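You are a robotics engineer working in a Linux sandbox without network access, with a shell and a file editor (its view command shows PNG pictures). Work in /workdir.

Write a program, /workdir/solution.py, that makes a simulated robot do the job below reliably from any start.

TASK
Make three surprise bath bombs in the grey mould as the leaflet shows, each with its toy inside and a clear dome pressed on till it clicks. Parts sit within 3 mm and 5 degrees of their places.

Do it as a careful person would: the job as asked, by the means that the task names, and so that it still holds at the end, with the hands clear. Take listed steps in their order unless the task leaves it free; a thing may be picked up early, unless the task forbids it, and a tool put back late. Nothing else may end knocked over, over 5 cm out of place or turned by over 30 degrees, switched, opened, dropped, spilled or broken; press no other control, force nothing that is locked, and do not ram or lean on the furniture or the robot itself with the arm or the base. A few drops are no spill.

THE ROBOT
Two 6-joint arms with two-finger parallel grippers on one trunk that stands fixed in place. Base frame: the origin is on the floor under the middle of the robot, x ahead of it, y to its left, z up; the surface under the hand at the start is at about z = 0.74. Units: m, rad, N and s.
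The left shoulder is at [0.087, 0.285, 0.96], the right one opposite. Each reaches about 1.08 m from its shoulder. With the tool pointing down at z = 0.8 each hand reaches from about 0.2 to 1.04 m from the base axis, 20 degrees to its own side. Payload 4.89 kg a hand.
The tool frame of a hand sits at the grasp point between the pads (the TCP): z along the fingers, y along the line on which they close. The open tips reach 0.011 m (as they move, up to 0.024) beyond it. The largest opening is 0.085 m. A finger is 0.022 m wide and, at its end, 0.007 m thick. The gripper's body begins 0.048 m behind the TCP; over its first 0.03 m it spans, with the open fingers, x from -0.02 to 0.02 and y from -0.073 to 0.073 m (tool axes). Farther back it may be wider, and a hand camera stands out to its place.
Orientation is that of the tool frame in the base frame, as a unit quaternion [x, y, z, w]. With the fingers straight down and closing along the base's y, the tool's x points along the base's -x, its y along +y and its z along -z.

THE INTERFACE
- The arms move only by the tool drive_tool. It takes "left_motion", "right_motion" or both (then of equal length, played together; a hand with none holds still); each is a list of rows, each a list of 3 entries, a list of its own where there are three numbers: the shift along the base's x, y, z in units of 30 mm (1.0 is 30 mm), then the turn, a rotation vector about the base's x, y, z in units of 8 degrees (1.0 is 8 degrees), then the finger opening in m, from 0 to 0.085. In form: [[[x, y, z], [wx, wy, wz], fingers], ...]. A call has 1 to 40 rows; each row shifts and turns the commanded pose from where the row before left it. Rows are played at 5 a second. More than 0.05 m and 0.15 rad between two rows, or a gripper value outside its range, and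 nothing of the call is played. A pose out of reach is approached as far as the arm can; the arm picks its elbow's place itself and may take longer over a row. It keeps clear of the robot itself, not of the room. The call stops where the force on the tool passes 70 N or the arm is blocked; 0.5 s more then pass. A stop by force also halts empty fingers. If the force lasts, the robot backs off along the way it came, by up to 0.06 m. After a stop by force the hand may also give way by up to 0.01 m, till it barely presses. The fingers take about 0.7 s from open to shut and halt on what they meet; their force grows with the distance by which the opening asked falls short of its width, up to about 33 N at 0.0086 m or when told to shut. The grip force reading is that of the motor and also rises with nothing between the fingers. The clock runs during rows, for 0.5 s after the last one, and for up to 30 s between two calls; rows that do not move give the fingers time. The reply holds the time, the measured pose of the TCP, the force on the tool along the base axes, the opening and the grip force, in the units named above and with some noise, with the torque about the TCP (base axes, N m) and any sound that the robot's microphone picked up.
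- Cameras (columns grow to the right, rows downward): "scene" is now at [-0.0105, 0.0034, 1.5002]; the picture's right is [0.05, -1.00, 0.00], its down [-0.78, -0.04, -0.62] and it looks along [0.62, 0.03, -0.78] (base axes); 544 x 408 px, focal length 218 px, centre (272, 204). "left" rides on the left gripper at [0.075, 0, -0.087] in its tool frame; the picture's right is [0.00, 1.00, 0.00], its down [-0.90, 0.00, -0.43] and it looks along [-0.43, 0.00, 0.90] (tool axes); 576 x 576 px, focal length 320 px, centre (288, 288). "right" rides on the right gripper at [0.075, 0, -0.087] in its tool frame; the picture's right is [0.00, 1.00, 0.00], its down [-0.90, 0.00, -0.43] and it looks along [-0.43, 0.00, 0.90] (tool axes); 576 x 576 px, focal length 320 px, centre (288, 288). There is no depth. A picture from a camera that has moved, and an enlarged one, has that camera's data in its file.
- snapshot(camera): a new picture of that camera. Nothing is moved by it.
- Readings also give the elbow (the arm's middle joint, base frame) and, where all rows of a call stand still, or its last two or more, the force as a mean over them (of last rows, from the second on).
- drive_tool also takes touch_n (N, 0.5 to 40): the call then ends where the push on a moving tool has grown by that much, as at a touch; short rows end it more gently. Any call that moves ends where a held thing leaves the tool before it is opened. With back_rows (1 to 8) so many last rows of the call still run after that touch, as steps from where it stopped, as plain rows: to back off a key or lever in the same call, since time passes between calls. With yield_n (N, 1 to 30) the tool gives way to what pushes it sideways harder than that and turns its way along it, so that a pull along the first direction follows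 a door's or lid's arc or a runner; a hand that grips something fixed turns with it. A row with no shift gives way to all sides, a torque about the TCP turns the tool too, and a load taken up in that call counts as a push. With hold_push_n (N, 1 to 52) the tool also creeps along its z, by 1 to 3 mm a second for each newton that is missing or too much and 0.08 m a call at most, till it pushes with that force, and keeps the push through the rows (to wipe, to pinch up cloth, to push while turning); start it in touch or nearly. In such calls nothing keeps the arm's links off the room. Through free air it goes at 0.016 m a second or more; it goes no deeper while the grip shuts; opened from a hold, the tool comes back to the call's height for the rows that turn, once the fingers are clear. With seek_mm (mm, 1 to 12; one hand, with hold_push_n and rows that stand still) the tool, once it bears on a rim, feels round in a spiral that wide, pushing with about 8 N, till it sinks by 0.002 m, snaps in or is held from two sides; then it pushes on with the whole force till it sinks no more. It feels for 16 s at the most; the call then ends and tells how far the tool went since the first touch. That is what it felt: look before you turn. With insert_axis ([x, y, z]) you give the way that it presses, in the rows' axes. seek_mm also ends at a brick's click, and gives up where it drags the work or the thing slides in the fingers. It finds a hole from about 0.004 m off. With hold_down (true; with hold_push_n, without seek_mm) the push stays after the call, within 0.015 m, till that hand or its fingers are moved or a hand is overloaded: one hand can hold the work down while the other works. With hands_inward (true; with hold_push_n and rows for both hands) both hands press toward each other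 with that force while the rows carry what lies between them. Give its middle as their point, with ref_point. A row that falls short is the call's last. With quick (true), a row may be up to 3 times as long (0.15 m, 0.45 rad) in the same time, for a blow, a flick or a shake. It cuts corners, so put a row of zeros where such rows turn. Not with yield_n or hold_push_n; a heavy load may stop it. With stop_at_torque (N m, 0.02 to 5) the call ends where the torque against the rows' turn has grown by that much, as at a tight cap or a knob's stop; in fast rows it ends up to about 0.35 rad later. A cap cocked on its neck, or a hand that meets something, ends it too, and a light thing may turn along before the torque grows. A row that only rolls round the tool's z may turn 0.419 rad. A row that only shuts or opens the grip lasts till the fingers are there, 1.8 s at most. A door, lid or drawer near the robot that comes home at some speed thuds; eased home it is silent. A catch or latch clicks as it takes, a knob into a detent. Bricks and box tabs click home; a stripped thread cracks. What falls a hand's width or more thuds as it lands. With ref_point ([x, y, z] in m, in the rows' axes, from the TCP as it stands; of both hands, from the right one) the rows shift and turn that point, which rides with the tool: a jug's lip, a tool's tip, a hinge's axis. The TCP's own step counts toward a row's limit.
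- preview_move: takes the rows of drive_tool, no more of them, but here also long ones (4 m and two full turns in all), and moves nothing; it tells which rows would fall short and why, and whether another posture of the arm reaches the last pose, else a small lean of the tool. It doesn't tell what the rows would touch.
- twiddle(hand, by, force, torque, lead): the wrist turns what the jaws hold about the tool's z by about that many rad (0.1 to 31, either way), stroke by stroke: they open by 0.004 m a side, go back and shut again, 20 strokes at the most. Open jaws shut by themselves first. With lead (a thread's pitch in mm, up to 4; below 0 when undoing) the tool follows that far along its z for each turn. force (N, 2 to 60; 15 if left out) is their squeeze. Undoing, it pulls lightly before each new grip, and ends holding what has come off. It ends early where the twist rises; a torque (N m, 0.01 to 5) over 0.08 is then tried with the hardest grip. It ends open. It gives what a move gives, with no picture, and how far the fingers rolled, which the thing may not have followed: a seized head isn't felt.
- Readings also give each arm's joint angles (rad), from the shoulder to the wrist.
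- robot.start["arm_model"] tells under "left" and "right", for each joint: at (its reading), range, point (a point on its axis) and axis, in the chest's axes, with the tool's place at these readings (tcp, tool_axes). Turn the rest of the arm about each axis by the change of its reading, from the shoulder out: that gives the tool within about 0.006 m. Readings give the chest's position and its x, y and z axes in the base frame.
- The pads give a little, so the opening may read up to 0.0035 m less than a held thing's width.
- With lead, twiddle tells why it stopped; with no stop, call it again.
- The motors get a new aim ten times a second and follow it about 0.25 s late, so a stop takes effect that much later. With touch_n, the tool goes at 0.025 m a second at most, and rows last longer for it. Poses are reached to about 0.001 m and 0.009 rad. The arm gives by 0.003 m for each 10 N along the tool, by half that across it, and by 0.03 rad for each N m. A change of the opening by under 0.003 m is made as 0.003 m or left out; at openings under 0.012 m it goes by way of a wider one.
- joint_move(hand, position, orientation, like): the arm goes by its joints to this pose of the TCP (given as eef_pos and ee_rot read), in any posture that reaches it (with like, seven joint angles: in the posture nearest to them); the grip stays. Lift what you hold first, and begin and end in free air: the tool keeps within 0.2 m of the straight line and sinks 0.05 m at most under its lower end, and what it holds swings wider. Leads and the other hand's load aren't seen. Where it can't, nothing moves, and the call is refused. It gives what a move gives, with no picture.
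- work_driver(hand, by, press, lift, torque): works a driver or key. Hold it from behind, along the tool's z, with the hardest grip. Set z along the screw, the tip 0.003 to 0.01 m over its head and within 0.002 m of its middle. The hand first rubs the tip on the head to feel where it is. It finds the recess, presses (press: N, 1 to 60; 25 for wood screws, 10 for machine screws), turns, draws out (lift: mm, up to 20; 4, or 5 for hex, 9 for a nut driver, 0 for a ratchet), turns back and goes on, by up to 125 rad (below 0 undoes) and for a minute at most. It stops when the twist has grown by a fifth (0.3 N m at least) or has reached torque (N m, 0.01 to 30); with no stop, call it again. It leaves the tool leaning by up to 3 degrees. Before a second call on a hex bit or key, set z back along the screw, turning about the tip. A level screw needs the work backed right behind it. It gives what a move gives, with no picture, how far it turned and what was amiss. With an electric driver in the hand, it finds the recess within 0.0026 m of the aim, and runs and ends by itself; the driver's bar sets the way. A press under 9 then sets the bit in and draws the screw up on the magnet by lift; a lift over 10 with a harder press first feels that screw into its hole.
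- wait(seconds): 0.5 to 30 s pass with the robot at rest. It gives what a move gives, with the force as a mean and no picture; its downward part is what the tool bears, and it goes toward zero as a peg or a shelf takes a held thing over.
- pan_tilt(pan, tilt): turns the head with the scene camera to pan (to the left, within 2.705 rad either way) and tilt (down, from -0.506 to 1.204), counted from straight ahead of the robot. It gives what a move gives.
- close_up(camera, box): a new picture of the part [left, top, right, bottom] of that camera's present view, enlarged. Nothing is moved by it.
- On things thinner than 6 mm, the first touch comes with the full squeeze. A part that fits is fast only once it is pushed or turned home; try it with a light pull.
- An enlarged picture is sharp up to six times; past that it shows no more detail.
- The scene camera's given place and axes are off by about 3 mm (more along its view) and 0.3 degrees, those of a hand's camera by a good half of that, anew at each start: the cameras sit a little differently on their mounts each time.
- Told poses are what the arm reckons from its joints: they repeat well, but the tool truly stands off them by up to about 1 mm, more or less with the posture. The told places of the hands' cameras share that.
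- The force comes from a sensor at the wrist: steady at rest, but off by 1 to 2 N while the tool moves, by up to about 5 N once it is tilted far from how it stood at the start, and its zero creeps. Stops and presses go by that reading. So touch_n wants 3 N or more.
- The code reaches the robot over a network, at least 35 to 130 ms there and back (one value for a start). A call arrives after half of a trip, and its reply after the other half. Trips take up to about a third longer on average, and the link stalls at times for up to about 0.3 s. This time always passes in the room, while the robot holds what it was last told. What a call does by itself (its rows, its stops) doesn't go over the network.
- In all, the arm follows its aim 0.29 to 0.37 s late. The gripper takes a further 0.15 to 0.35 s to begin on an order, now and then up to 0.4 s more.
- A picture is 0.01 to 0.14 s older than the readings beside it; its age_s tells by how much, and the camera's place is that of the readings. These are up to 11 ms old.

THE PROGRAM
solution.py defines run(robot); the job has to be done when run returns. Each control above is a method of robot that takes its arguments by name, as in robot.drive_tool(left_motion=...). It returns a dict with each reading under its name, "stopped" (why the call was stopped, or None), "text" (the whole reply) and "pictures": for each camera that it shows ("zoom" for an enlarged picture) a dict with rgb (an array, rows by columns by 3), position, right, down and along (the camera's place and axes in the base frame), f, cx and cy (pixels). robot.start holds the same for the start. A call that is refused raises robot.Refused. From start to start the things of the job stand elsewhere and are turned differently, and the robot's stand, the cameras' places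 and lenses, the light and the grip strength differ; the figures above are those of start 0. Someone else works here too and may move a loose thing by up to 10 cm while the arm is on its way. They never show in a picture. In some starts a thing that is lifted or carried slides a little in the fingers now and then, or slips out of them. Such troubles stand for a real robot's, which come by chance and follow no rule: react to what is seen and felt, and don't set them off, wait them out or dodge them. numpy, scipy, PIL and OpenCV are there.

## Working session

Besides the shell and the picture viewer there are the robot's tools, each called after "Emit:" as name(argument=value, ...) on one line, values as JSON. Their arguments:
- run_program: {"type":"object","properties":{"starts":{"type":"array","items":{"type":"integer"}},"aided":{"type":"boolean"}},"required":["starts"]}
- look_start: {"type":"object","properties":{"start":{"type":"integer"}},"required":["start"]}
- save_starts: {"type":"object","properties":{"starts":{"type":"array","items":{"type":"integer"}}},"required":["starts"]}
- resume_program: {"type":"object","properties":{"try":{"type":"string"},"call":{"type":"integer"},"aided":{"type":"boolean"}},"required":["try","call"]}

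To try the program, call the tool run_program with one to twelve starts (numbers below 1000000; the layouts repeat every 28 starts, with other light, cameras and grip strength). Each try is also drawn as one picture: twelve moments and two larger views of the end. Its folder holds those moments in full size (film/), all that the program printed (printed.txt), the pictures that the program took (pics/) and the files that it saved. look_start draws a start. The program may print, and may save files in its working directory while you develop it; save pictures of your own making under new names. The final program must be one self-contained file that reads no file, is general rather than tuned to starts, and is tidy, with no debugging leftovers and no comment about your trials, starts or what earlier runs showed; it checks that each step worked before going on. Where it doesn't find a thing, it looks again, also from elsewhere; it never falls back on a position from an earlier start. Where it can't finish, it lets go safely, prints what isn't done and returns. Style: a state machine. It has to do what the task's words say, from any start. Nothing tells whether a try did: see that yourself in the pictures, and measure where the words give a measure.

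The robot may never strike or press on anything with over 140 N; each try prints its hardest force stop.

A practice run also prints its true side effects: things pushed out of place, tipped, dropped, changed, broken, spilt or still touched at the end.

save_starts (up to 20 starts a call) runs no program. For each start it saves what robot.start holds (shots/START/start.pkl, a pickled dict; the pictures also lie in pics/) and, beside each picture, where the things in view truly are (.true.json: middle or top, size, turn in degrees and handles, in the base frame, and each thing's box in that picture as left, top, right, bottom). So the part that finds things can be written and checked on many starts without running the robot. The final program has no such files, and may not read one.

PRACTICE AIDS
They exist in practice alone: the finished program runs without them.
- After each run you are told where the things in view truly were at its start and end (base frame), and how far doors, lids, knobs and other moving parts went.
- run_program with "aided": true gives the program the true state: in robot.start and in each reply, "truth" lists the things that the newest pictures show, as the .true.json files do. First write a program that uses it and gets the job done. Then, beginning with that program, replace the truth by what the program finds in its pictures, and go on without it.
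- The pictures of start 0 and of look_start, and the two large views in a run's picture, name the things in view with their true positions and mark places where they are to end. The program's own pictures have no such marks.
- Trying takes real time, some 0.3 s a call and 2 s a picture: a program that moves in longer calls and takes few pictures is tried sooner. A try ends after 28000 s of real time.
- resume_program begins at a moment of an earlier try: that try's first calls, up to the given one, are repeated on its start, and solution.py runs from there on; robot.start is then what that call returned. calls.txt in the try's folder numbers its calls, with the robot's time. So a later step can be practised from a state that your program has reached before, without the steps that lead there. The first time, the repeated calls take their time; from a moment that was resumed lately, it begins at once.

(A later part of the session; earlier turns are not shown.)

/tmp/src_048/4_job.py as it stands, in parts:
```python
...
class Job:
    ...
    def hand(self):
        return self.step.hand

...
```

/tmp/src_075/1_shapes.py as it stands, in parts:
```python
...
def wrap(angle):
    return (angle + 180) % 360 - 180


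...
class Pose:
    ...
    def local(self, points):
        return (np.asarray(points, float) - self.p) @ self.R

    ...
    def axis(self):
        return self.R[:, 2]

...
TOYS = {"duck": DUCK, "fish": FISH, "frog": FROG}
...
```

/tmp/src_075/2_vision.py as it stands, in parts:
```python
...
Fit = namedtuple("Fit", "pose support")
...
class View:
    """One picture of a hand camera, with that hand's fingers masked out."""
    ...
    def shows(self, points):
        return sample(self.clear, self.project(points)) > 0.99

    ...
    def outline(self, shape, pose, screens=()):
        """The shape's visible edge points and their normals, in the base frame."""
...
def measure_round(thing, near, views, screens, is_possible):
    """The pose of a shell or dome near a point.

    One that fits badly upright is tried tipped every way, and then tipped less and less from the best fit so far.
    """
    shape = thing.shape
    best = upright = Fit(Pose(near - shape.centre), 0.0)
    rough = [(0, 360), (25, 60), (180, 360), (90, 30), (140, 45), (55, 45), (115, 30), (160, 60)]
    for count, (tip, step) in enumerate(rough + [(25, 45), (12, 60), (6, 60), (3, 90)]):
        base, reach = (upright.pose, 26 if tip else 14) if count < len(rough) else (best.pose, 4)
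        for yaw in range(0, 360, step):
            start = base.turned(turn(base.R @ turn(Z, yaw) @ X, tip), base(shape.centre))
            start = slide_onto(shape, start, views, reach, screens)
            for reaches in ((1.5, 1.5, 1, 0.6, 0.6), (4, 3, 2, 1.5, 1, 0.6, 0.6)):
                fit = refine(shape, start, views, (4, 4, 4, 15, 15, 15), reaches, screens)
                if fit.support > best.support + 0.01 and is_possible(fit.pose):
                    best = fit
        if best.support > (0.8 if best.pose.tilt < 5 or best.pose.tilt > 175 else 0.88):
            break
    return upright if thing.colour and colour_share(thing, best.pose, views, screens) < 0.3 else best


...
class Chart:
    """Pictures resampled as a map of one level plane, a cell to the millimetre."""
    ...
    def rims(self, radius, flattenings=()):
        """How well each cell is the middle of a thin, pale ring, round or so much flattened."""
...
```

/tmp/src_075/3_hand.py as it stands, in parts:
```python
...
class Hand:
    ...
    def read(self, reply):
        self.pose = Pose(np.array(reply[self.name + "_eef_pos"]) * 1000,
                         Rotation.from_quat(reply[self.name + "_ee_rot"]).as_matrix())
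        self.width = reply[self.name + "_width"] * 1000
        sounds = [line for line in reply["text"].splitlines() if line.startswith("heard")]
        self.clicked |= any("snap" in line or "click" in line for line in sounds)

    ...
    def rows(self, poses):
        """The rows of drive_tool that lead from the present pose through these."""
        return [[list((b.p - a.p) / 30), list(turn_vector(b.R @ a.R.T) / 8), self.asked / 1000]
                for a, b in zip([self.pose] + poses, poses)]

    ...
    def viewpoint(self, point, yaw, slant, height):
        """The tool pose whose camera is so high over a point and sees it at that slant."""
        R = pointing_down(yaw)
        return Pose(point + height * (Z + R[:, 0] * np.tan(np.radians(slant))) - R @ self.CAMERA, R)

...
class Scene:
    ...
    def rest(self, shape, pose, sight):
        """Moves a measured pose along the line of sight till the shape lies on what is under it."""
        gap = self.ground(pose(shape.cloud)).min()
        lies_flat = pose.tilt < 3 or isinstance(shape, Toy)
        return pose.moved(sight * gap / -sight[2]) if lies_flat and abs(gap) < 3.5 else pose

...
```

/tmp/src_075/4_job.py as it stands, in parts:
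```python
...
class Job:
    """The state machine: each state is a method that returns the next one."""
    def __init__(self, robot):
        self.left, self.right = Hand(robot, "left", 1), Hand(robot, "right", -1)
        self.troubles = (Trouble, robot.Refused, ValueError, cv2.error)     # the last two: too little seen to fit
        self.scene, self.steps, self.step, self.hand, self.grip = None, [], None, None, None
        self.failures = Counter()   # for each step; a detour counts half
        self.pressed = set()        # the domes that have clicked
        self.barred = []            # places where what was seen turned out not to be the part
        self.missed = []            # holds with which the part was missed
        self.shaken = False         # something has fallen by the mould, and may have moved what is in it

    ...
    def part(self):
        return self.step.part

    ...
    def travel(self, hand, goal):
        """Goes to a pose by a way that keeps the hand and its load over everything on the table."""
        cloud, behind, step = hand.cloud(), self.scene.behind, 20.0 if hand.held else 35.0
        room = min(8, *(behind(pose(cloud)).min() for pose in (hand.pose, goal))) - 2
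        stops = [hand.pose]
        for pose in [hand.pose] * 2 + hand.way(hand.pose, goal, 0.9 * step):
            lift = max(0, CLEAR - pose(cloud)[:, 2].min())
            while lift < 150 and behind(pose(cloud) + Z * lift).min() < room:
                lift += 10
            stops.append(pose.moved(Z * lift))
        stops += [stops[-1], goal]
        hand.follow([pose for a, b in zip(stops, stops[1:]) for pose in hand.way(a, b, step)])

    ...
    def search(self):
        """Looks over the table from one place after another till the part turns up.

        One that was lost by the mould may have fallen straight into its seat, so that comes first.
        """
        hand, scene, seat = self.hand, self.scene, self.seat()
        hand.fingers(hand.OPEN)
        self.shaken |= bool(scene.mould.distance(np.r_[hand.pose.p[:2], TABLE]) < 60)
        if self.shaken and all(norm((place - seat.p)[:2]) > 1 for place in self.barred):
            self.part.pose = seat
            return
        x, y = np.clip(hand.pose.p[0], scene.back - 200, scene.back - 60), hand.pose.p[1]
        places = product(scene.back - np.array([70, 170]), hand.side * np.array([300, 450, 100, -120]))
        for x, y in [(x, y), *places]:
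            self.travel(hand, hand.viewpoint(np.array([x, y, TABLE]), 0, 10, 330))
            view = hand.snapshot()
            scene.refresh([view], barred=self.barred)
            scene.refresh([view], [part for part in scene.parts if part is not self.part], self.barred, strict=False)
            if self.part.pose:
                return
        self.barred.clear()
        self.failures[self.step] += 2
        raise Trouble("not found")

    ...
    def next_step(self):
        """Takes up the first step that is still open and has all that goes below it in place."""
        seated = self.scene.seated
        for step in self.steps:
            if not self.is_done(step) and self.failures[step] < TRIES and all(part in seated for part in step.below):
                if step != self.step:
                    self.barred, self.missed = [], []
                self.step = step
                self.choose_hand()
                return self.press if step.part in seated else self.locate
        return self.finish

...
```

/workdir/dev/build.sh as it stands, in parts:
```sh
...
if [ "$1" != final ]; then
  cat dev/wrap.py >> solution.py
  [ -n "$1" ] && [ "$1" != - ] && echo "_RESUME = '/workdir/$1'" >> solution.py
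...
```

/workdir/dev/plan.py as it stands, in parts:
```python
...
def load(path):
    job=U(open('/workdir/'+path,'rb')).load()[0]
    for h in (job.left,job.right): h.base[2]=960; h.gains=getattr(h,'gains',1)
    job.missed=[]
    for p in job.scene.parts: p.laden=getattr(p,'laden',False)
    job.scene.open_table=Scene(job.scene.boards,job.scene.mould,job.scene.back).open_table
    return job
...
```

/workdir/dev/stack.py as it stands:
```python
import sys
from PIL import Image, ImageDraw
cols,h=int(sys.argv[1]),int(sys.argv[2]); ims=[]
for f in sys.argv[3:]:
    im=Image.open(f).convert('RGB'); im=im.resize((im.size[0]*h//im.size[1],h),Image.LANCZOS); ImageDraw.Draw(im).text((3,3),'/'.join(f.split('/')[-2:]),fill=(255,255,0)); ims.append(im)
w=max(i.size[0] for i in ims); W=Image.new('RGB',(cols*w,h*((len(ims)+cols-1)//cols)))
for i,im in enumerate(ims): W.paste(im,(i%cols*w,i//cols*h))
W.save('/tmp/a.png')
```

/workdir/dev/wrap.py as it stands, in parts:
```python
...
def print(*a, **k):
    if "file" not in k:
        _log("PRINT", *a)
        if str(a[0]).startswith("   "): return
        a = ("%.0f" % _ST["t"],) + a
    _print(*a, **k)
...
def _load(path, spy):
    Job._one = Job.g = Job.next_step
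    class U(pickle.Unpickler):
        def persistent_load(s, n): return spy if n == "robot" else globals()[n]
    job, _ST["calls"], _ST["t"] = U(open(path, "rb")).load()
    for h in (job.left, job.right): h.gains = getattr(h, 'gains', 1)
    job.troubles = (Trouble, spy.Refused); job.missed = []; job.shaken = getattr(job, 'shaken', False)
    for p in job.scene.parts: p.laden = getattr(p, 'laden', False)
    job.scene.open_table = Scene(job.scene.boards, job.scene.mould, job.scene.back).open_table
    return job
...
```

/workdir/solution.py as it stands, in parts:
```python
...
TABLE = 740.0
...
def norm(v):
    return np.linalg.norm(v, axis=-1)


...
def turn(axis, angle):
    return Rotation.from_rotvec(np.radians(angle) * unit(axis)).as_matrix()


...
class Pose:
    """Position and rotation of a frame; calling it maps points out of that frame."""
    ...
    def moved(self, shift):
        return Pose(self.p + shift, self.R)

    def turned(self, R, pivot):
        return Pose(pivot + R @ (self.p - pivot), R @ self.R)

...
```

View /tmp/a.png

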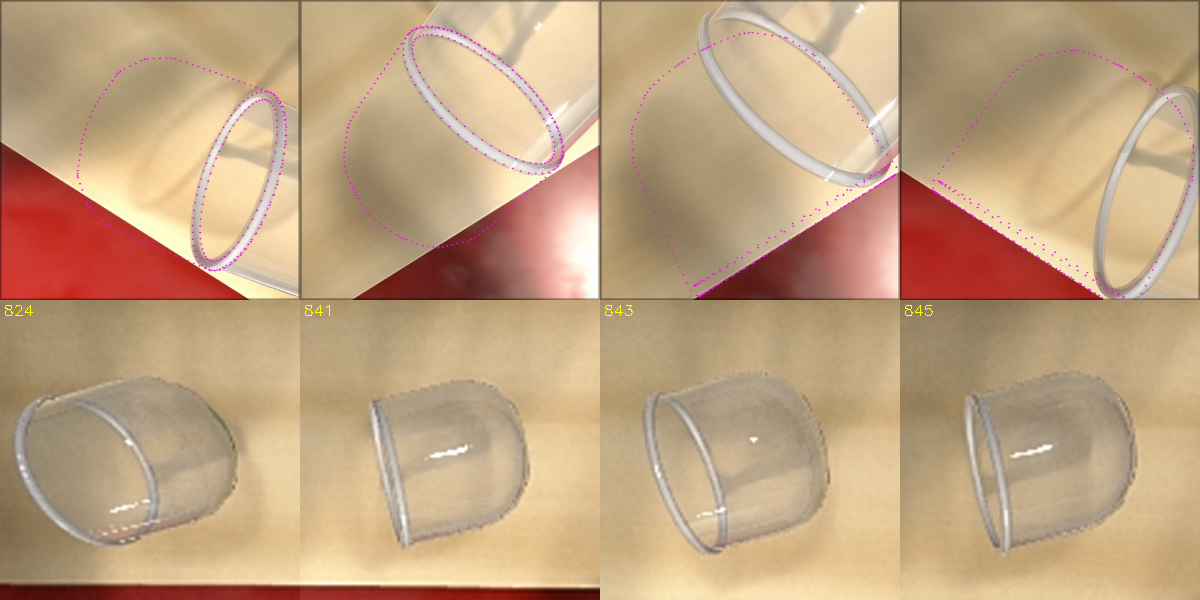

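```bash
cd /workdir; python3 - <<'E'
import glob,re,os
runs=0; slips=0; rows=[]
for d in sorted(glob.glob('runs/0[3-9]*')):
    p=d+'/printed.txt'
    if not os.path.exists(p) or not os.path.exists(d+'/log.txt'): continue
    L=open(d+'/log.txt').read()
    if 'SURVEY' not in L: continue
    runs+=1
    for m in re.finditer(r'(?:drive (\[[^\]]*\]).*\n)?\s*(\d+) #\d+ PRINT (.*): it slipped out',L):
        slips+=1; part=m[3]; nd=re.search(r'Not done: (.*)',L)
        rows.append((d[5:],part,m[1],'LOST' if nd and part in nd[1] else ''))
print(runs,slips)
for r in rows:
    if r[3]: print(r)
from collections import Counter
print(Counter(r[1].split()[-2] if 'shell' in r[1] else r[1].split()[0] for r in rows))
E
sed -n 300,480p src/3_hand.py
```

```text
114 50
('037_start84', 'purple upper shell', '[689.2 298.8 837.1]', 'LOST')
('056_start178', 'yellow upper shell', '[660.3  59.8 840.9]', 'LOST')
('056_start178', 'yellow upper shell', '[707.1  57.2 848.9]', 'LOST')
('056_start178', 'yellow upper shell', '[652.7 216.2 849.3]', 'LOST')
('067_start234', 'frog', '[ 576.9 -222.1  846. ]', 'LOST')
('076_start283', 'fish', '[ 506.5 -453.9  847.6]', 'LOST')
Counter({'upper': 15, 'lower': 15, 'fish': 9, 'frog': 5, 'duck': 3, 'dome': 3})

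def hold_with_tips_at(shape, R, tips, width):
    """The hold in which the tool has rotation R and its fingertips at a point, in the shape's frame."""
    return Hold(shape, Pose(tips - R[:, 2] * tip_reach(width), R).inverse(), width)


def lean_cost(tool):
    return (angle_between(tool.axis, -Z) / 25) ** 2


def posture_cost(hand, tool):
    """Grows as the tool leans, the wrist rolls or lies straight, and the arm stretches or folds behind a lean."""
    (swivel, roll), spare = hand.wrist(tool), hand.spare_reach(tool)
    straight = abs(tool.axis @ turn(Z, swivel) @ Y)
    cost = lean_cost(tool) * max(1, (spare - 400) / 40) + abs(roll) / 120 + max(0, abs(roll) - 150) * 2
    return cost + max(0, 35 - spare) * 2 + max(0, straight - 0.87) * 200


def room_cost(scene, hand, tool, hold, opening, *left_out):
    """The cost of crowding for a hand that comes in open and then shuts, or the reverse."""
    wide, shut = gripper(opening).cloud, gripper(round(hold.width)).cloud
    points = [shut, wide, wide - Z * APPROACH] + [wide[wide[:, 2] > -45] - Z * back for back in (15, 30, 45)]
    joints = hand.wrist_joints(tool)
    gap = min(scene.ground(joints).min() - 40, scene.behind(joints).min()) - 65
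    return scene.crowding(tool(np.concatenate(points)), *left_out) + max(0, -gap)


def closings(shape):
    """For each way of closing on a shape: the tool's yaw in its frame, its width, and a cost for being less sure."""
    if shape in WIDTHS:
        return [(spin, WIDTHS[shape], 0) for spin in range(0, 360, 15)]
    return [(spin + half_turn, width, cost) for half_turn in (0, 180)
            for spin, width, cost in ((0, 16.2, 0), (36.4, 18.8, 8), (90, 23.0, 1.5), (143.6, 18.8, 8))]


def head_holds(shape):
    """Holds across a toy's head, which stands out of the shell that it sits in."""
    return [hold_with_tips_at(shape, pointing_down(spin), Z * 16.5, 14.0) for spin in (0, 180)]


def seating_grips(shape):
    """Grips from above with which a part can go straight into its seat, with their costs."""
    walls = WALLS[shape]
    leans = {side * lean for lean in walls.leans for side in (1, -1)}
    for (spin, width, risk), height, lean, (margin, cost) in product(
            closings(shape), walls.tips, leans, ((14, 0), (8, 1.5))):
        tips = Z * (height + 11 * abs(np.sin(np.radians(lean))))
        hold = hold_with_tips_at(shape, pointing_down(spin) @ turn(Y, lean), tips, width)
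        yield risk + cost + abs(lean) / 3 + height - walls.tips[0], Grip(hold, round(width) + margin, None)
    if shape not in WIDTHS:
        yield from ((12, Grip(hold, 26, None)) for hold in head_holds(shape))


def rests(part, along):
    """Which way of the part may be up when it is set down, and at what cost.

    It is let go upright or about to fall upright, else as it lies now. Of those that are upside down, a toy
    is laid on its side and any other is handed over. A shell with a toy in it is tipped till that falls out.
    """
    rights = WALLS[part.shape].rights
    tilts = [(share * rights, 4 * share ** 2) for share in (0, 0.5, -0.5, 1, -1)]
    if part.pose.tilt > 100 and part.colour in TOYS:
        tilts += [(90, 14), (-90, 14)]
    if part.laden:
        tilts = [(120, 0), (-120, 0)]
    ups = [(turn(np.cross(Z, along), tilt) @ Z, cost) for tilt, cost in tilts]
    can_pass = part.shape in WIDTHS and part.pose.tilt > 130 and not part.laden
    return ups + [(part.pose.R[2], 10 if can_pass else 30)] * (part.pose.tilt > 45)


def turning_grips(scene, part):
    """Slanted grips for setting a part down again, better placed than it is now, with their costs."""
    shape, walls, is_toy = part.shape, WALLS[part.shape], part.colour in TOYS
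    wall = np.array(list(product(np.linspace(-walls.breadth, walls.breadth, 8), np.linspace(*walls.band, 8))))
    shifts = np.array(list(product(range(-8, 9, 2), (0,), range(-6, 11))))
    for (spin, width, risk), slant in product(closings(shape), range(180, -180, -15)):
        R, along = pointing_down(spin) @ turn(Y, slant), turn(Z, spin) @ X
        if angle_between(part.pose.R @ R[:, 2], -Z) > MOST_LEAN or abs(part.pose.R[2] @ R[:, 1]) > 0.6:
            continue
        tips = Z * np.mean(walls.band) + shifts @ R.T
        fingers = product((-11, 11), np.outer((1, -1), (width / 2, width / 2 + 13)).ravel(), (0, -6, -12, -18))
        corners = tips[:, None] + np.array(list(fingers)) @ R.T
        on_pad = (wall @ [along, Z] - tips[:, None]) @ R
        share = np.mean((np.abs(on_pad[..., 0]) < 10) & (on_pad[..., 2] < -0.5), 1) - norm(shifts) / 500
        share *= scene.ground(part.pose(corners)).min(1) > 2
        for up, cost in rests(part, along):
            floor, level = (shape.cloud @ up).min(), swing(up, Z)
            shares = share * ((corners @ up).min(1) > floor + (0 if is_toy else 2))
            if shares.max() > 0.2 and angle_between(R[:, 2], -up) < MOST_LEAN + 1:
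                hold = hold_with_tips_at(shape, R, tips[shares.argmax()], width)
                rest = Pose(-(level @ shape.centre) * (1, 1, 0) - floor * Z, level)
                tool, points = rest @ hold.pose.inverse(), gripper(round(width)).cloud
                cost += 8 + (24 if is_toy else 8) * (1 - shares.max()) + risk + lean_cost(tool)
                if part.laden or tool(points[points[:, 2] < -50])[:, 2].min() > 10:
                    yield cost, Grip(hold, round(width) + 12, rest)


def plucking_grips(part):
    """Grips from above on a part however it lies, only to set it down where there is more room."""
    points = part.pose(part.shape.cloud)
    rest = Pose(part.pose.p - (*part.centre[:2], points[:, 2].min()), part.pose.R)
    for yaw, lean, height in product(range(0, 360, 15), range(-30, 31, 15), (-4, -1, 2)):
        R = pointing_down(yaw) @ turn(Y, lean)
        span = (points - part.centre) @ R[:, 1]
        tips = part.centre + R[:, 1] * (span.max() + span.min()) / 2 + Z * height
        width = np.ptp(span)
        hold = hold_with_tips_at(part.shape, part.pose.R.T @ R, part.pose.local(tips), width)
        yield 35 + height + 10 * width / part.shape.radius, Grip(hold, round(width) + 9, rest)


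def plan_grips(scene, hand, part, seat, missed):
    """The best ways of taking hold of a part, as (cost, grip); holds like those that missed cost more."""
    def ranked(grips):
        options = []
        for cost, grip in grips:
            tool = part.pose @ grip.hold.pose.inverse()
            cost += posture_cost(hand, tool) + 3 * max(0, angle_between(tool.axis, -Z) - MOST_LEAN)
            options.append((cost + 5 * sum(np.trace(hold.pose.R.T @ grip.hold.pose.R) > 2.9 for hold in missed), grip))
        return cheapest(options, lambda grip: room_cost(
            scene, hand, part.pose @ grip.hold.pose.inverse(), grip.hold, grip.opening, part))

    grips = [(cost + (part.colour in TOYS) * posture_cost(hand, seat @ grip.hold.pose.inverse()), grip)
             for cost, grip in seating_grips(part.shape)]
    if part.laden or next(ranked(grips))[0] > 8:
        grips = [*grips * (not part.laden), *turning_grips(scene, part), *plucking_grips(part)]
    return islice(ranked(grips), 30)


def plan_put_down(scene, hand, part, hold, opening, rest):
    """The best tool poses for setting a held part down as in the pose rest, its top toward the robot if it lies.

    Good places are flat, have room round them and are near the middle of the hand's own board, but not where
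    the part was.
    """
    points, ring = gripper(round(hold.width)).cloud, np.concatenate([circle(r, count=16)[0] for r in (15, 30)])
    options, spare = [], np.where(points[:, 2] < -50, 8, 1.5)
    for x, y in product(scene.back - np.arange(60, 221, 20), np.arange(-480, 481, 30)):
        spot = np.array([x, y, scene.height(x, y)])
        room = min([60] + [norm(spot[:2] - other.centre[:2]) - other.shape.radius for other in scene.others(part)])
        is_flat = np.ptp(scene.ground(spot + ring + Z * 3)) < 1 and spot[2] < TABLE + 9
        if not is_flat or min(room, scene.mould.distance(spot) + 10) < part.shape.radius + 16:
            continue
        cost = norm(spot - scene.board(hand).centre) / 120 + (60 - room) / 15 + 3 * (abs(scene.back - 125 - x) > 75)
        cost += 2 * (norm(spot - hand.pose.p) < 60)
        for pose in (Pose(spot, turn(Z, yaw)) @ rest for yaw in range(0, 360, 30)):
            tool = pose @ hold.pose.inverse()
            tool = tool.moved(Z * max(0, spot[2] - (tool(points)[:, 2] - spare).min()))
            options.append((cost + 6 * pose.axis[0] * (rest.tilt > 80) + posture_cost(hand, tool), tool))
    return islice(cheapest(options, lambda tool: room_cost(scene, hand, tool, hold, opening, part)), 60)


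def plan_meeting(scene, giver, taker):
    """The best ways for two hands to meet over the giver's board, as (giver's tool, taker's tool, taker's hold).

    The taker comes from the part's top, with its fingers between the giver's.
    """
    given, options = giver.held, []
    for yaw, rise, spin, half_turn in product(range(-45, 46, 15), (0, 15, 30), range(0, 360, 30), (0, 180)):
        axis = turn(Z, yaw) @ turn(X, taker.side * rise) @ Y * taker.side
        pose = Pose(scene.board(giver).centre + Z * 165, swing(Z, axis) @ turn(Z, spin))
        taken = hold_with_tips_at(given.shape, pointing_down(bearing(given.pose.R[1]) + half_turn),
                                  Z * WALLS[given.shape].tips[0], WIDTHS[given.shape])
        tools = pose @ given.pose.inverse(), pose @ taken.pose.inverse()
        options.append((sum(map(posture_cost, (giver, taker), tools)), (*tools, taken)))
    return islice(cheapest(options, lambda option: sum(
        room_cost(scene, hand, tool, given, hand.OPEN) for hand, tool in zip((giver, taker), option))), 20)


def plan_seating(scene, hand, part, seat, below):
    """The turn about its axis, the opening and the tool pose for letting the held part go in its seat."""
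    hold, options = hand.held, []
    for spin, (margin, cost) in product(range(0, 360, 15) if part.shape in WIDTHS else (0,), ((12, 0), (7, 1.5))):
        tool = seat @ Pose(R=turn(Z, spin)) @ hold.pose.inverse()
        options.append((cost + posture_cost(hand, tool), (spin, round(hold.width) + margin, tool)))
    return next(cheapest(options, lambda o: room_cost(scene, hand, o[2], hold, o[1], part, *below)))[1]
```

```bash
cd /workdir; python3 - <<'E'
import sys
sys.path.insert(0,'dev'); from sub import sub
sub('4_job.py',
("""        stops = [hand.pose]
        for pose in [hand.pose] * 2 + hand.way(hand.pose, goal, 0.9 * step):
""","""        stops, way = [hand.pose], hand.way(hand.pose, goal, 0.9 * step)
        if hand.held:       # a load is not carried along the table's edge
            way = [pose.moved(X * max(0, self.scene.back - 150 - pose.p[0])) for pose in way] + [goal]
        for pose in [hand.pose] * 2 + way:
"""))
sub('2_vision.py',
("""    One that fits badly upright is tried tipped every way, and then tipped less and less from the best fit so far.
""","""    One that fits badly upright is tried tipped every way. The best fit so far is then tried with its body on the
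    other side of its rim, and tipped less and less.
"""),
("""enumerate(rough + [(25, 45), (12, 60)""","""enumerate(rough + [(180, 360), (25, 45), (12, 60)"""),
("""        for yaw in range(0, 360, step):
            start = base.turned(turn(base.R @ turn(Z, yaw) @ X, tip), base(shape.centre))
""","""        pivot = base.p if count == len(rough) else base(shape.centre)
        for yaw in range(0, 360, step):
            start = base.turned(turn(base.R @ turn(Z, yaw) @ X, tip), pivot)
"""))
E
ls runs/076_start292/*.pkl | tr '\n' ' '; dev/build.sh final; cat > /tmp/t.py <<'E'
import glob,json,sys,time
sys.path.insert(0,'/workdir')
from solution import *
R='/workdir/runs/076_start292'
def view(f):
    j=json.load(open(f)); j['rgb']=cv2.imread(f.replace('.json','.png'))[...,::-1]
    return View(j,Pose(),None)
for f in sorted(glob.glob(R+'/pics/8[2-6]?_right.json')):
    v=view(f); out=[]
    for z,fl in ((42,(0.2,0.4)),(42,(0.2,0.4,0.6)),(35,(0.6,)),(35,(0.72,))):
        c=Chart([v],TABLE+z); s=c.rims(27.4,fl)*(c.CELLS[...,0]<785)*(c.CELLS[...,0]>520)
        near=norm(c.CELLS-(706,-365))<25
        out.append('%.2f/%.2f'%(s[near].max(), (s*(norm(c.CELLS-(706,-365))>45)*(norm(c.CELLS-(706,-102),axis=-1)>130)).max()) if 0 else '%.2f/%.2f'%(s[near].max(), (s*(norm(c.CELLS-(706,-365))>45)*(norm(c.CELLS-(706,-102))>130)).max()))
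    print(f[-14:-11],v.eye.round(),out)
E
python3 /tmp/t.py
```

```text
runs/076_start292/state_110.pkl runs/076_start292/state_124.pkl runs/076_start292/state_129.pkl runs/076_start292/state_150.pkl runs/076_start292/state_155.pkl runs/076_start292/state_159.pkl runs/076_start292/state_184.pkl runs/076_start292/state_210.pkl runs/076_start292/state_23.pkl runs/076_start292/state_230.pkl runs/076_start292/state_245.pkl runs/076_start292/state_250.pkl runs/076_start292/state_258.pkl runs/076_start292/state_263.pkl runs/076_start292/state_267.pkl runs/076_start292/state_271.pkl runs/076_start292/state_297.pkl runs/076_start292/state_316.pkl runs/076_start292/state_334.pkl runs/076_start292/state_339.pkl runs/076_start292/state_345.pkl runs/076_start292/state_350.pkl runs/076_start292/state_354.pkl runs/076_start292/state_359.pkl runs/076_start292/state_37.pkl runs/076_start292/state_398.pkl runs/076_start292/state_412.pkl runs/076_start292/state_417.pkl runs/076_start292/state_42.pkl runs/076_start292/state_431.pkl runs/076_start292/state_444.pkl runs/076_start292/state_464.pkl runs/076_start292/state_469.pkl runs/076_start292/state_474.pkl runs/076_start292/state_479.pkl runs/076_start292/state_483.pkl runs/076_start292/state_502.pkl runs/076_start292/state_542.pkl runs/076_start292/state_557.pkl runs/076_start292/state_562.pkl runs/076_start292/state_583.pkl runs/076_start292/state_588.pkl runs/076_start292/state_593.pkl runs/076_start292/state_597.pkl runs/076_start292/state_601.pkl runs/076_start292/state_627.pkl runs/076_start292/state_63.pkl runs/076_start292/state_652.pkl runs/076_start292/state_677.pkl runs/076_start292/state_68.pkl runs/076_start292/state_703.pkl runs/076_start292/state_708.pkl runs/076_start292/state_734.pkl runs/076_start292/state_739.pkl runs/076_start292/state_754.pkl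 runs/076_start292/state_759.pkl runs/076_start292/state_765.pkl runs/076_start292/state_770.pkl runs/076_start292/state_793.pkl runs/076_start292/state_811.pkl runs/076_start292/state_82.pkl runs/076_start292/state_829.pkl 1822 solution.py
824 [ 632. -158. 1070.] ['0.88/0.54', '0.88/0.70', '0.60/0.66', '0.60/0.74']
841 [ 630. -438. 1070.] ['0.40/0.55', '0.42/0.72', '0.37/0.71', '0.38/0.73']
843 [ 666. -300. 1070.] ['0.40/0.47', '0.46/0.50', '0.46/0.51', '0.45/0.56']
845 [ 667. -450. 1071.] ['0.40/0.56', '0.40/0.69', '0.37/0.69', '0.36/0.78']
847 [ 667. -100. 1071.] ['0.07/0.40', '0.10/0.41', '0.05/0.42', '0.07/0.45']
849 [ 666.  120. 1071.] ['0.00/0.54', '0.00/0.58', '0.00/0.56', '0.00/0.57']
851 [ 566. -300. 1071.] ['0.36/0.49', '0.54/0.58', '0.47/0.59', '0.45/0.62']
853 [ 566. -450. 1071.] ['0.44/0.54', '0.44/0.67', '0.39/0.66', '0.39/0.68']
855 [ 566. -101. 1070.] ['0.42/0.55', '0.42/0.64', '0.41/0.61', '0.37/0.70']
857 [ 566.  120. 1071.] ['0.00/0.57', '0.00/0.66', '0.00/0.64', '0.00/0.64']
859 [ 583.  120. 1070.] ['0.00/0.51', '0.00/0.59', '0.00/0.58', '0.00/0.59']
861 [ 667. -300. 1070.] ['0.41/0.59', '0.47/0.61', '0.46/0.60', '0.46/0.72']
863 [ 666. -450. 1070.] ['0.40/0.60', '0.40/0.65', '0.38/0.63', '0.37/0.70']
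866 [ 666.  -99. 1070.] ['0.06/0.48', '0.08/0.48', '0.05/0.49', '0.05/0.50']
868 [ 666.  119. 1071.] ['0.00/0.52', '0.00/0.58', '0.00/0.60', '0.00/0.54']
```

```bash
cd /workdir; python3 - <<'E'
import sys
sys.path.insert(0,'dev'); from sub import sub
sub('4_job.py',
("""        self.shaken = False         #""","""        self.vain_searches = 0      # each is followed by one from another side
        self.shaken = False         #"""),
("""        for x, y in [(x, y), *places]:
            self.travel(hand, hand.viewpoint(np.array([x, y, TABLE]), 0, 10, 330))
""","""        yaw, slant = ((0, 10), (0, 35), (-70 * hand.side, 35))[self.vain_searches % 3]
        for x, y in [(x, y), *places]:
            self.travel(hand, hand.viewpoint(np.array([x, y, TABLE]), yaw, slant, 330))
"""),
("""        self.barred.clear()
""","""        self.barred.clear()
        self.vain_searches += 1
"""),
("""self.barred, self.missed = [], []""","""self.barred, self.missed, self.vain_searches = [], [], 0"""))
s=open('dev/wrap.py').read().replace("job.missed = []; job.shaken","job.missed = []; job.vain_searches = getattr(job, 'vain_searches', 0); job.shaken"); open('dev/wrap.py','w').write(s)
E
dev/build.sh runs/076_start292/state_759.pkl dev/one.py
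```

```text
1974 solution.py
```

Emit:
resume_program(try="076_start292", call=759, aided=true)

```text
start 292: the program ran to its end; ended at 2062 s after 72 calls; force stops 0; side effects: none; picture: runs/077_start292/film.png
truly, at the start (base frame, m): three cup mould middle [0.704, -0.102, 0.749], turned -84.0 degrees; lower shell middle [0.634, 0.081, 0.761], turned -156.0 degrees; tiny toy duck middle [0.768, -0.491, 0.758], turned -21.0 degrees; upper shell middle [0.715, 0.185, 0.759], turned -90.0 degrees; lower shell middle [0.577, 0.283, 0.761], turned -162.0 degrees; tiny toy fish middle [0.546, -0.512, 0.748], turned 95.0 degrees; upper shell middle [0.734, 0.123, 0.759], turned -3.0 degrees; lower shell middle [0.603, 0.187, 0.761], turned -84.0 degrees; tiny toy frog middle [0.696, -0.34, 0.758], turned 109.0 degrees; upper shell middle [0.715, 0.27, 0.759], turned -90.0 degrees; mould dome middle [0.585, -0.249, 0.769], turned 140.0 degrees; mould dome middle [0.601, -0.384, 0.773], turned 99.0 degrees; mould dome middle [0.648, -0.503, 0.773], turned 98.0 degrees; shell board middle [0.67, 0.185, 0.744], turned -90.0 degrees; toy and dome board middle [0.67, -0.405, 0.744], turned -90.0 degrees; kitchen scale tare button middle [0.817, 0.29, 0.759], slid to -0.0 (shut 0.0, open 0.002)
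truly, at the end (base frame, m): three cup mould middle [0.704, -0.102, 0.749], turned -84.0 degrees; lower shell middle [0.702, -0.022, 0.761], turned -158.0 degrees; upper shell middle [0.702, -0.022, 0.783], turned -29.0 degrees; lower shell middle [0.71, -0.102, 0.761], turned 46.0 degrees; upper shell middle [0.71, -0.102, 0.783], turned -13.0 degrees; lower shell middle [0.718, -0.182, 0.761], turned -108.0 degrees; upper shell middle [0.719, -0.181, 0.783], turned -129.0 degrees; mould dome middle [0.701, -0.022, 0.777], turned 161.0 degrees; mould dome middle [0.706, -0.365, 0.775], turned -168.0 degrees; mould dome middle [0.71, -0.102, 0.777], turned 160.0 degrees; toy and dome board middle [0.67, -0.405, 0.744], turned -90.0 degrees
truly, parts that move: kitchen scale tare button slides from 0 (shut) to 2 (open) mm: -0 at the start, -0 to -0 on the way, -0 at the end
1945 dome for the green cup: not found
1957 dome for the green cup: what was seen is not the part
2052 dome for the green cup: not found
2062 Not done: dome for the green cup
2062 VERDICT duck 0.4mm +1+0 | fish 0.4mm +0+0 | frog 0.7mm +0+0 | BAD [('D', None)]
```

```bash
cd /workdir; cut -c1-170 runs/077_start292/log.txt | head -50; python3 dev/stack.py 2 280 runs/077_start292/f00[1-6]*.jpg
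```

```text
1656 #759 LOCATE dome for the green cup w 85.1
1656 #759 SEARCH dome for the green cup w 85.1
1672 #765    fit f001 Round [ 712.7 -389.6  774.7] t89.1 y1.3 s0.80 err [0.3 0.1 0.1] true t89 y-168.0
1672 #765 LOCATE dome for the green cup w 85.1
1702 #769    fit f002 Round [ 711.9 -387.3  774.9] t90.8 y41.5 s0.88 err [ 12.4 -47.   -0.5] true t89 y-168.0
1702 #769 LOCATE dome for the green cup w 85.1
1730 #773    fit f003 Round [ 712.7 -389.5  774.8] t89.1 y9.7 s0.85 err [0.3 0.2 0.2] true t89 y-168.0
1730 #773 LOCATE dome for the green cup w 85.1
1759 #777    fit f004 Round [ 711.9 -387.3  775. ] t90.8 y39.3 s0.90 err [ 12.3 -47.   -0.3] true t89 y-168.0
1759 #777 LOCATE dome for the green cup w 85.1
1788 #781    fit f005 Round [ 712.6 -389.6  775. ] t89.1 y10.3 s0.88 err [0.3 0.1 0.4] true t89 y-168.0
1788 #781 LOCATE dome for the green cup w 85.1
1816 #785    fit f006 Round [ 712.1 -387.4  774.9] t90.8 y40.4 s0.88 err [ 12.5 -47.1  -0.5] true t89 y-168.0
1816 #785 LOCATE dome for the green cup w 85.1
1852 #789    fit f007 Round [ 736.5 -407.9  791.4] t127.3 y-4.2 s0.51 err [ 10.3 -42.8   0.9] true t89 y-168.0
1852 #789 LOCATE dome for the green cup w 85.1
1852 #789 SEARCH dome for the green cup w 85.1
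1945 #807 PRINT dome for the green cup: not found
1945 #807 RECOVER dome for the green cup w 85.1
1945 #807 LOCATE dome for the green cup w 85.1
1945 #807 SEARCH dome for the green cup w 85.1
1957 #811    fit f008 Round [ 720.4 -181.2  767.3] t46.4 y5.9 s0.42 err [ -7.6 -83.1   7.9] true t0 y160.0
1957 #811 PRINT dome for the green cup: what was seen is not the part
1957 #811 RECOVER dome for the green cup w 85.1
1957 #811 LOCATE dome for the green cup w 85.1
1957 #811 SEARCH dome for the green cup w 85.1
2052 #829 PRINT dome for the green cup: not found
2052 #829 RECOVER dome for the green cup w 85.1
2052 #829 FINISH dome for the green cup w 85.1
2062 #830 PRINT Not done: dome for the green cup
2062 #831 PRINT VERDICT duck 0.4mm +1+0 | fish 0.4mm +0+0 | frog 0.7mm +0+0 | BAD [('D', None)]
```

View /tmp/a.png

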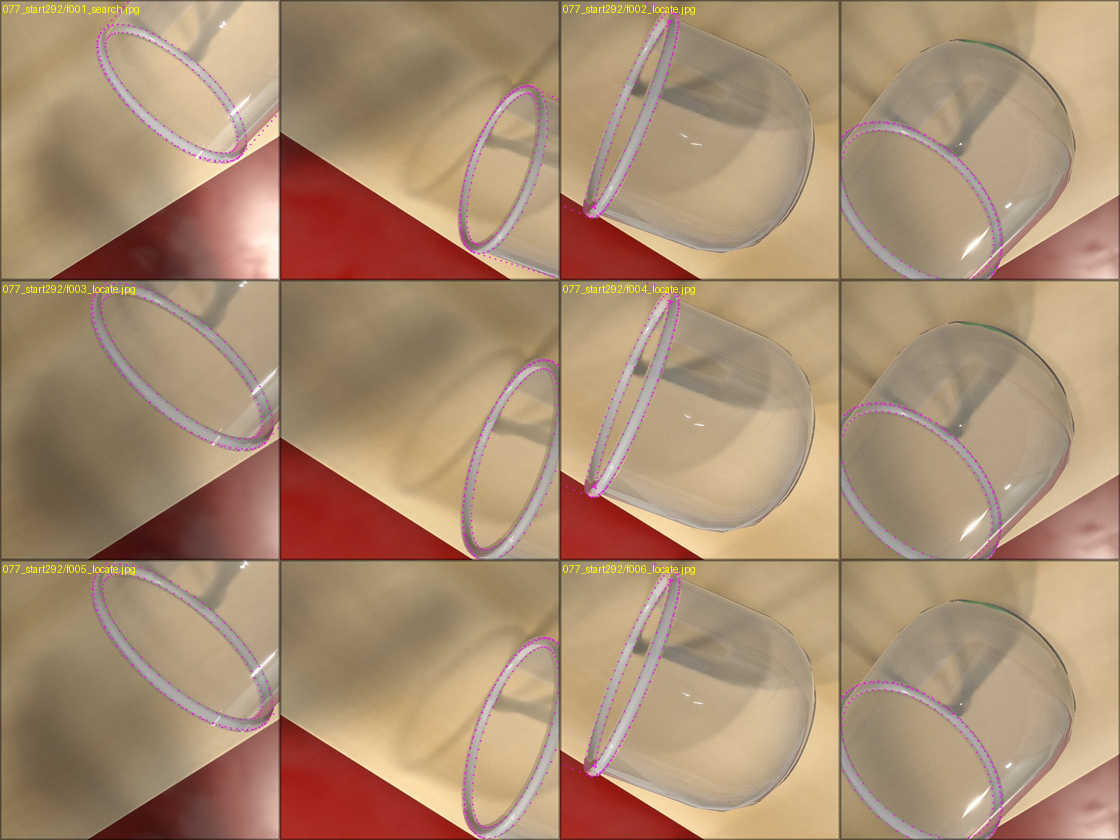

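```bash
cd /workdir; python3 - <<'E'
import sys
sys.path.insert(0,'dev'); from sub import sub
sub('2_vision.py',
("""    shape = thing.shape
    best = upright = Fit(Pose(near - shape.centre), 0.0)
""","""    shape = thing.shape
    best = upright = Fit(Pose(near - shape.centre), 0.0)

    def merit(fit):
        \"\"\"A fit's support, with the outline that lies beyond the pictures counting for little.\"\"\"
        shown = [view.shows(fit.pose(shape.outline(fit.pose.local(view.eye))[0])).mean() for view in views]
        return 0.3 + (fit.support - 0.3) * np.mean(shown)

"""),
("""                if fit.support > best.support + 0.01 and is_possible(fit.pose):
                    best = fit
        if best.support > (0.8""","""                if merit(fit) > merit(best) + 0.01 and is_possible(fit.pose):
                    best = fit
        if merit(best) > (0.8"""))
E
dev/build.sh runs/076_start292/state_759.pkl dev/one.py
```

```text
1980 solution.py
```

Emit:
resume_program(try="076_start292", call=759, aided=true)

```text
start 292: the program ran to its end; ended at 1924 s after 70 calls; force stops 0; side effects: none; picture: runs/078_start292/film.png
truly, at the start (base frame, m): three cup mould middle [0.704, -0.102, 0.749], turned -84.0 degrees; lower shell middle [0.634, 0.081, 0.761], turned -156.0 degrees; tiny toy duck middle [0.768, -0.491, 0.758], turned -21.0 degrees; upper shell middle [0.715, 0.185, 0.759], turned -90.0 degrees; lower shell middle [0.577, 0.283, 0.761], turned -162.0 degrees; tiny toy fish middle [0.546, -0.512, 0.748], turned 95.0 degrees; upper shell middle [0.734, 0.123, 0.759], turned -3.0 degrees; lower shell middle [0.603, 0.187, 0.761], turned -84.0 degrees; tiny toy frog middle [0.696, -0.34, 0.758], turned 109.0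 degrees; upper shell middle [0.715, 0.27, 0.759], turned -90.0 degrees; mould dome middle [0.585, -0.249, 0.769], turned 140.0 degrees; mould dome middle [0.601, -0.384, 0.773], turned 99.0 degrees; mould dome middle [0.648, -0.503, 0.773], turned 98.0 degrees; shell board middle [0.67, 0.185, 0.744], turned -90.0 degrees; toy and dome board middle [0.67, -0.405, 0.744], turned -90.0 degrees; kitchen scale tare button middle [0.817, 0.29, 0.759], slid to -0.0 (shut 0.0, open 0.002)
truly, at the end (base frame, m): three cup mould middle [0.704, -0.102, 0.749], turned -84.0 degrees; lower shell middle [0.702, -0.022, 0.761], turned -158.0 degrees; upper shell middle [0.702, -0.022, 0.783], turned -29.0 degrees; lower shell middle [0.71, -0.102, 0.761], turned 46.0 degrees; upper shell middle [0.71, -0.102, 0.783], turned -13.0 degrees; lower shell middle [0.718, -0.182, 0.761], turned -108.0 degrees; upper shell middle [0.719, -0.181, 0.783], turned -129.0 degrees; mould dome middle [0.701, -0.022, 0.777], turned 161.0 degrees; mould dome middle [0.718, -0.181, 0.778], turned -129.0 degrees; mould dome middle [0.71, -0.102, 0.777], turned 160.0 degrees; leaflet middle [0.883, -0.11, 0.873], turned -90.0 degrees; toy and dome board middle [0.67, -0.405, 0.744], turned -90.0 degrees; strip and cover board middle [0.72, -0.372, 0.558], turned -90.0 degrees; measuring jug middle [0.865, -0.525, 0.812], turned -90.0 degrees; shell board middle [0.67, 0.185, 0.744], turned -90.0 degrees; mould lid middle [1.082, -0.061, 0.774], turned to -0.0 degrees (shut 0.0, open 172.0)
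truly, parts that move: kitchen scale tare button slides from 0 (shut) to 2 (open) mm: -0 at the start, -0 to -0 on the way, -0 at the end; mould lid turns from 0 (shut) to 172 (open) degrees: -0 at the start, -0 to -0 on the way, -0 at the end
1923 VERDICT BAD [('T', None)] | BAD [('T', None)] | BAD [('T', None), ('D', (np.float64(0.33584160169015076), 778, 0, -45.0, 'e'))]
```

```bash
cd /workdir; cut -c1-170 runs/078_start292/log.txt | grep -v Mould | head -40
```

```text
1656 #759 LOCATE dome for the green cup w 85.1
1656 #759 SEARCH dome for the green cup w 85.1
1673 #765    fit f001 Round [ 712.6 -389.7  774.7] t89.3 y11.1 s0.81 err [ 0.1  0.  -0. ] true t89 y-168.0
1673 #765 LOCATE dome for the green cup w 85.1
1701 #769    fit f002 Round [ 711.7 -387.4  775. ] t90.8 y41.2 s0.89 err [ 12.1 -47.   -0.3] true t89 y-168.0
1701 #769 LOCATE dome for the green cup w 85.1
1732 #773    fit f003 Round [ 712.6 -389.7  775. ] t89.3 y16.9 s0.89 err [0.1 0.  0.3] true t89 y-168.0
1732 #773 LOCATE dome for the green cup w 85.1
1761 #777    fit f004 Round [ 712.4 -389.9  774.8] t89.2 y-8.0 s0.87 err [-0.  -0.2  0.1] true t89 y-168.0
1761 #777 REVIEW dome for the green cup w 85.1
1792 #778 LOCATE purple upper shell w 84.7
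1803 #782    fit f005 Round [ 719.  -181.4  771.3] t0.7 y0.9 s1.00 err [-0.1 -0.4  0.3] true t0 y-129.0
1803 #782    off [ 1.4 -0.2 -0.1] 0.0 0.7 cam [ 0.3 -0.2  4.4] [('lower', 761, 0), ('upper', 783, 0)]
1810 #783 LOCATE dome for the green cup w 85.1
1818 #787    fit f006 Round [ 712.7 -390.   774.6] t89.2 y-11.6 s0.88 err [ 0.2 -0.4 -0. ] true t89 y-168.0
1818 #787 APPROACH dome for the green cup w 85.1
1848 #791    fit f007 Round [ 712.5 -389.4  774.7] t89.2 y-11.6 s0.92 err [0.  0.3 0.1] true t89 y-168.0
1848 #791 GRASP dome for the green cup w 85.1
1848 #791    tool [ 706.3 -364.2  782.1] lean 44 roll -81 open 67 width 55 room 0.0 turning
1860 #796 PUT_DOWN dome for the green cup w 53.6
1869 #799    drive [ 682.2 -390.   787.1] F [-0.2, 0.0, 1.2] w 53.6  
1872 #800    drive [ 682.3 -390.   782.3] F [0.2, 0.4, 1.7] w 53.6 stopped in row 12 (right hand): the force on the tool changed by as much as was asked; the commanded po
1876 #802 LOCATE dome for the green cup w 67.3
1886 #807    fit f008 Round [ 681.6 -390.1  747.7] t0.5 y-2.4 s0.94 err [ 0.4 -0.1  0.2] true t0 y-167.0
1886 #807 APPROACH dome for the green cup w 85.1
1890 #811    fit f009 Round [ 681.7 -390.1  747.5] t0.0 y-2.4 s0.98 err [ 0.6 -0.1  0. ] true t0 y-167.0
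1890 #811 GRASP dome for the green cup w 85.1
1890 #811    tool [ 681.6 -390.1  779.5] lean 0 roll 7 open 69 width 55 room 0.0 
1901 #816 AIM dome for the green cup w 53.2
1906 #819    fit f012 Round [ 742.1 -163.2  812.7] t1.3 y35.2 s0.99 err [-0.1 -0.7 -0.8] true t1 y-129.0
1906 #819    fit f013 Round [ 741.9 -163.3  813.1] t1.0 y35.5 s0.99 err [-0.2 -0.8 -0.4] true t1 y-129.0
1906 #819    fit f014 Round [ 718.9 -181.4  771.4] t0.0 y0.9 s0.97 err [-0.1 -0.4  0.4] true t0 y-129.0
1906 #819 SET_IN dome for the green cup w 53.2
1906 #819    goal [ 718.  -180.6  785.5] aside [ 0.9 -0.4] lean 0.5 held [-0.1 -0.3 32.9] planned [ 0.   0.  31.9]
1912 #821    drive [ 719.  -180.2  793.3] F [0.2, -1.3, 1.0] w 54.7  
1916 #822    drive [ 718.2 -180.7  785.2] F [0.1, -0.8, 3.2] w 54.7  
1920 #824 CHECK dome for the green cup w 67.3
1923 #828    fit f017 Round [ 718.2 -181.1  753.3] t0.6 y-112.6 s0.94 err [ 0.4 -0.2  0.8] true t0 y-129.0
1923 #828    off [ 0.4 -0.3  0.6] 0.0 0.6 cam [ 2.1 -0.1  1.7] [('lower', 761, 0), ('upper', 783, 0), ('mould', 778, 0)]
1923 #829 PRINT VERDICT BAD [('T', None)] | BAD [('T', None)] | BAD [('T', None), ('D', (np.float64(0.33584160169015076), 778, 0, -45.0, 'e'))]
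```

```bash
cd /workdir; python3 - <<'E'
import sys
sys.path.insert(0,'dev'); from sub import sub
sub('2_vision.py',
("""    One that fits badly upright is tried tipped every way. The best fit so far is then tried with its body on the
    other side of its rim, and tipped less and less.
""","""    One that fits badly upright is tried tipped every way. The best fit so far is then tipped less and less, and at
    last tried with its body on the other side of its rim.
"""),
("""    for count, (tip, step) in enumerate(rough + [(180, 360), (25, 45), (12, 60), (6, 60), (3, 90)]):
""","""    stages = rough + [(25, 45), (12, 60), (6, 60), (3, 90), (180, 360)]
    for count, (tip, step) in enumerate(stages):
"""),
("""base.p if count == len(rough) else""","""base.p if count == len(stages) - 1 else"""))
E
grep -A42 "it lies in the blue" runs/076_start282/log.txt | grep -v Mould | cut -c1-170
```

```text
 444 #214 PRINT duck: it lies in the blue lower shell
 444 #214 RECOVER duck w 85.2
 450 #215 LOCATE blue lower shell w 85.2
 460 #219    fit f053 Round [548.4 -16.4 747.6] t0.3 y0.2 s0.92 err [ 0.3 -0.4  0.3] true t0 y-1.0
 460 #219 APPROACH blue lower shell w 85.2
 466 #224    fit f054 Round [547.1 -14.4 747.6] t0.0 y0.2 s0.93 err [-0.9  1.6  0.3] true t0 y-1.0
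 466 #224 GRASP blue lower shell w 85.2
 466 #224    tool [547.1 -24.6 779.9] lean 60 roll -27 open 60 width 48 room 0.0 turning
 480 #229 PUT_DOWN blue lower shell w 48.0
 492 #239    drive [437.8  19.4 804.4] F [-2.6, -2.1, -0.5] w 48.0  ['heard: thud']
 493 #240    drive [437.8  19.4 797.6] F [-2.6, -1.8, -0.5] w 48.0  
 496 #241    drive [438.5  19.4 790.1] F [-2.4, -1.8, -0.5] w 48.0  
 500 #243 LOCATE blue lower shell w 60.4
 510 #248    fit f055 Round [456.5  29.8 777.2] t0.0 y0.0 s0.00 err [-15.5 -34.2  32.9] true t33 y156.0
 510 #248 LOCATE blue lower shell w 85.2
 510 #248 SEARCH blue lower shell w 85.2
 530 #252    fit f056 Round [547.7 -16.  747.5] t0.0 y0.0 s0.00 err [  7.7 -78.    0.2] true t0 y-99.0
 530 #252 PRINT blue lower shell: what was seen is not the part
 530 #252 RECOVER blue lower shell w 85.2
 530 #252 LOCATE blue lower shell w 85.2
 530 #252 SEARCH blue lower shell w 85.2
 557 #258    fit f057 Round [479.4  64.3 746.9] t33.2 y4.3 s0.98 err [-0.1 -0.2  0.4] true t33 y156.0
 557 #258 APPROACH blue lower shell w 85.2
 562 #262    fit f058 Round [478.1  65.1 746.8] t33.2 y4.3 s0.94 err [-1.4  0.6  0.3] true t33 y156.0
 562 #262 GRASP blue lower shell w 85.2
 562 #262    tool [459.4  63.8 775.5] lean 33 roll 6 open 62 width 48 room 0.0 
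 576 #267 PUT_DOWN blue lower shell w 47.6
 584 #270    drive [496.2 269.4 787.7] F [0.0, 0.0, -0.1] w 47.6  
 586 #271    drive [496.5 270.5 784.3] F [0.5, 0.0, 0.4] w 47.6 stopped in row 8 (left hand): the force on the tool changed by as much as was asked; the commanded pose no
 590 #273 LOCATE blue lower shell w 60.4
 599 #278    fit f059 Round [497.6 270.4 747.8] t0.3 y-0.2 s0.93 err [-0.5  0.5  0.6] true t0 y-174.0
 599 #278 REVIEW blue lower shell w 85.2
 599 #278 LOCATE pink lower shell w 85.2
 607 #282    fit f060 Round [539.8  62.1 747.4] t0.3 y0.7 s0.92 err [-0.3  0.1  0.1] true t0 y-99.0
 607 #282    off [ 0.3 -1.5 -0.1] 0.0 0.3 cam [ 1.  -1.7  0.5] [('lower', 761, 0)]
 607 #282 LOCATE blue lower shell w 85.2
 614 #286    fit f061 Round [497.8 270.3 747.2] t0.4 y1.1 s0.93 err [-0.3  0.4 -0. ] true t0 y-174.0
 614 #286 APPROACH blue lower shell w 85.2
 618 #290    fit f062 Round [497.2 270.6 747.5] t0.0 y1.1 s0.95 err [-0.8  0.6  0.3] true t0 y-174.0
 618 #290 GRASP blue lower shell w 85.2
 618 #290    tool [497.2 270.6 781.8] lean 0 roll 3 open 62 width 48 room 0.0 
 631 #295 AIM blue lower shell w 47.6
```

```bash
cd /workdir; python3 - <<'E'
import sys
sys.path.insert(0,'dev'); from sub import sub
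sub('3_hand.py',
("""    the part was.
""","""    the part was. A shell with a toy in it is tipped far from the table's edge, and away from it.
"""),
("""    options, spare = [], np.where(points[:, 2] < -50, 8, 1.5)
""","""    options, spare = [], np.where(points[:, 2] < -50, 8, 1.5)
    facing = -6 if part.laden else 6 * (rest.tilt > 80)
"""),
("""        cost += 2 * (norm(spot - hand.pose.p) < 60)
""","""        cost += 2 * (norm(spot - hand.pose.p) < 60) + part.laden * (scene.back - 60 - x) / 15
"""),
("""cost + 6 * pose.axis[0] * (rest.tilt > 80) + posture""","""cost + facing * pose.axis[0] + posture"""))
E
cat > dev/two.py <<'E'
_next = Job.next_step
def _one(self):
    if any(p.colour in TOYS for p in self.scene.seated): return None
    return _next(self)
Job.next_step = _one
E
dev/build.sh runs/076_start282/state_215.pkl dev/two.py
```

```text
1975 solution.py
```

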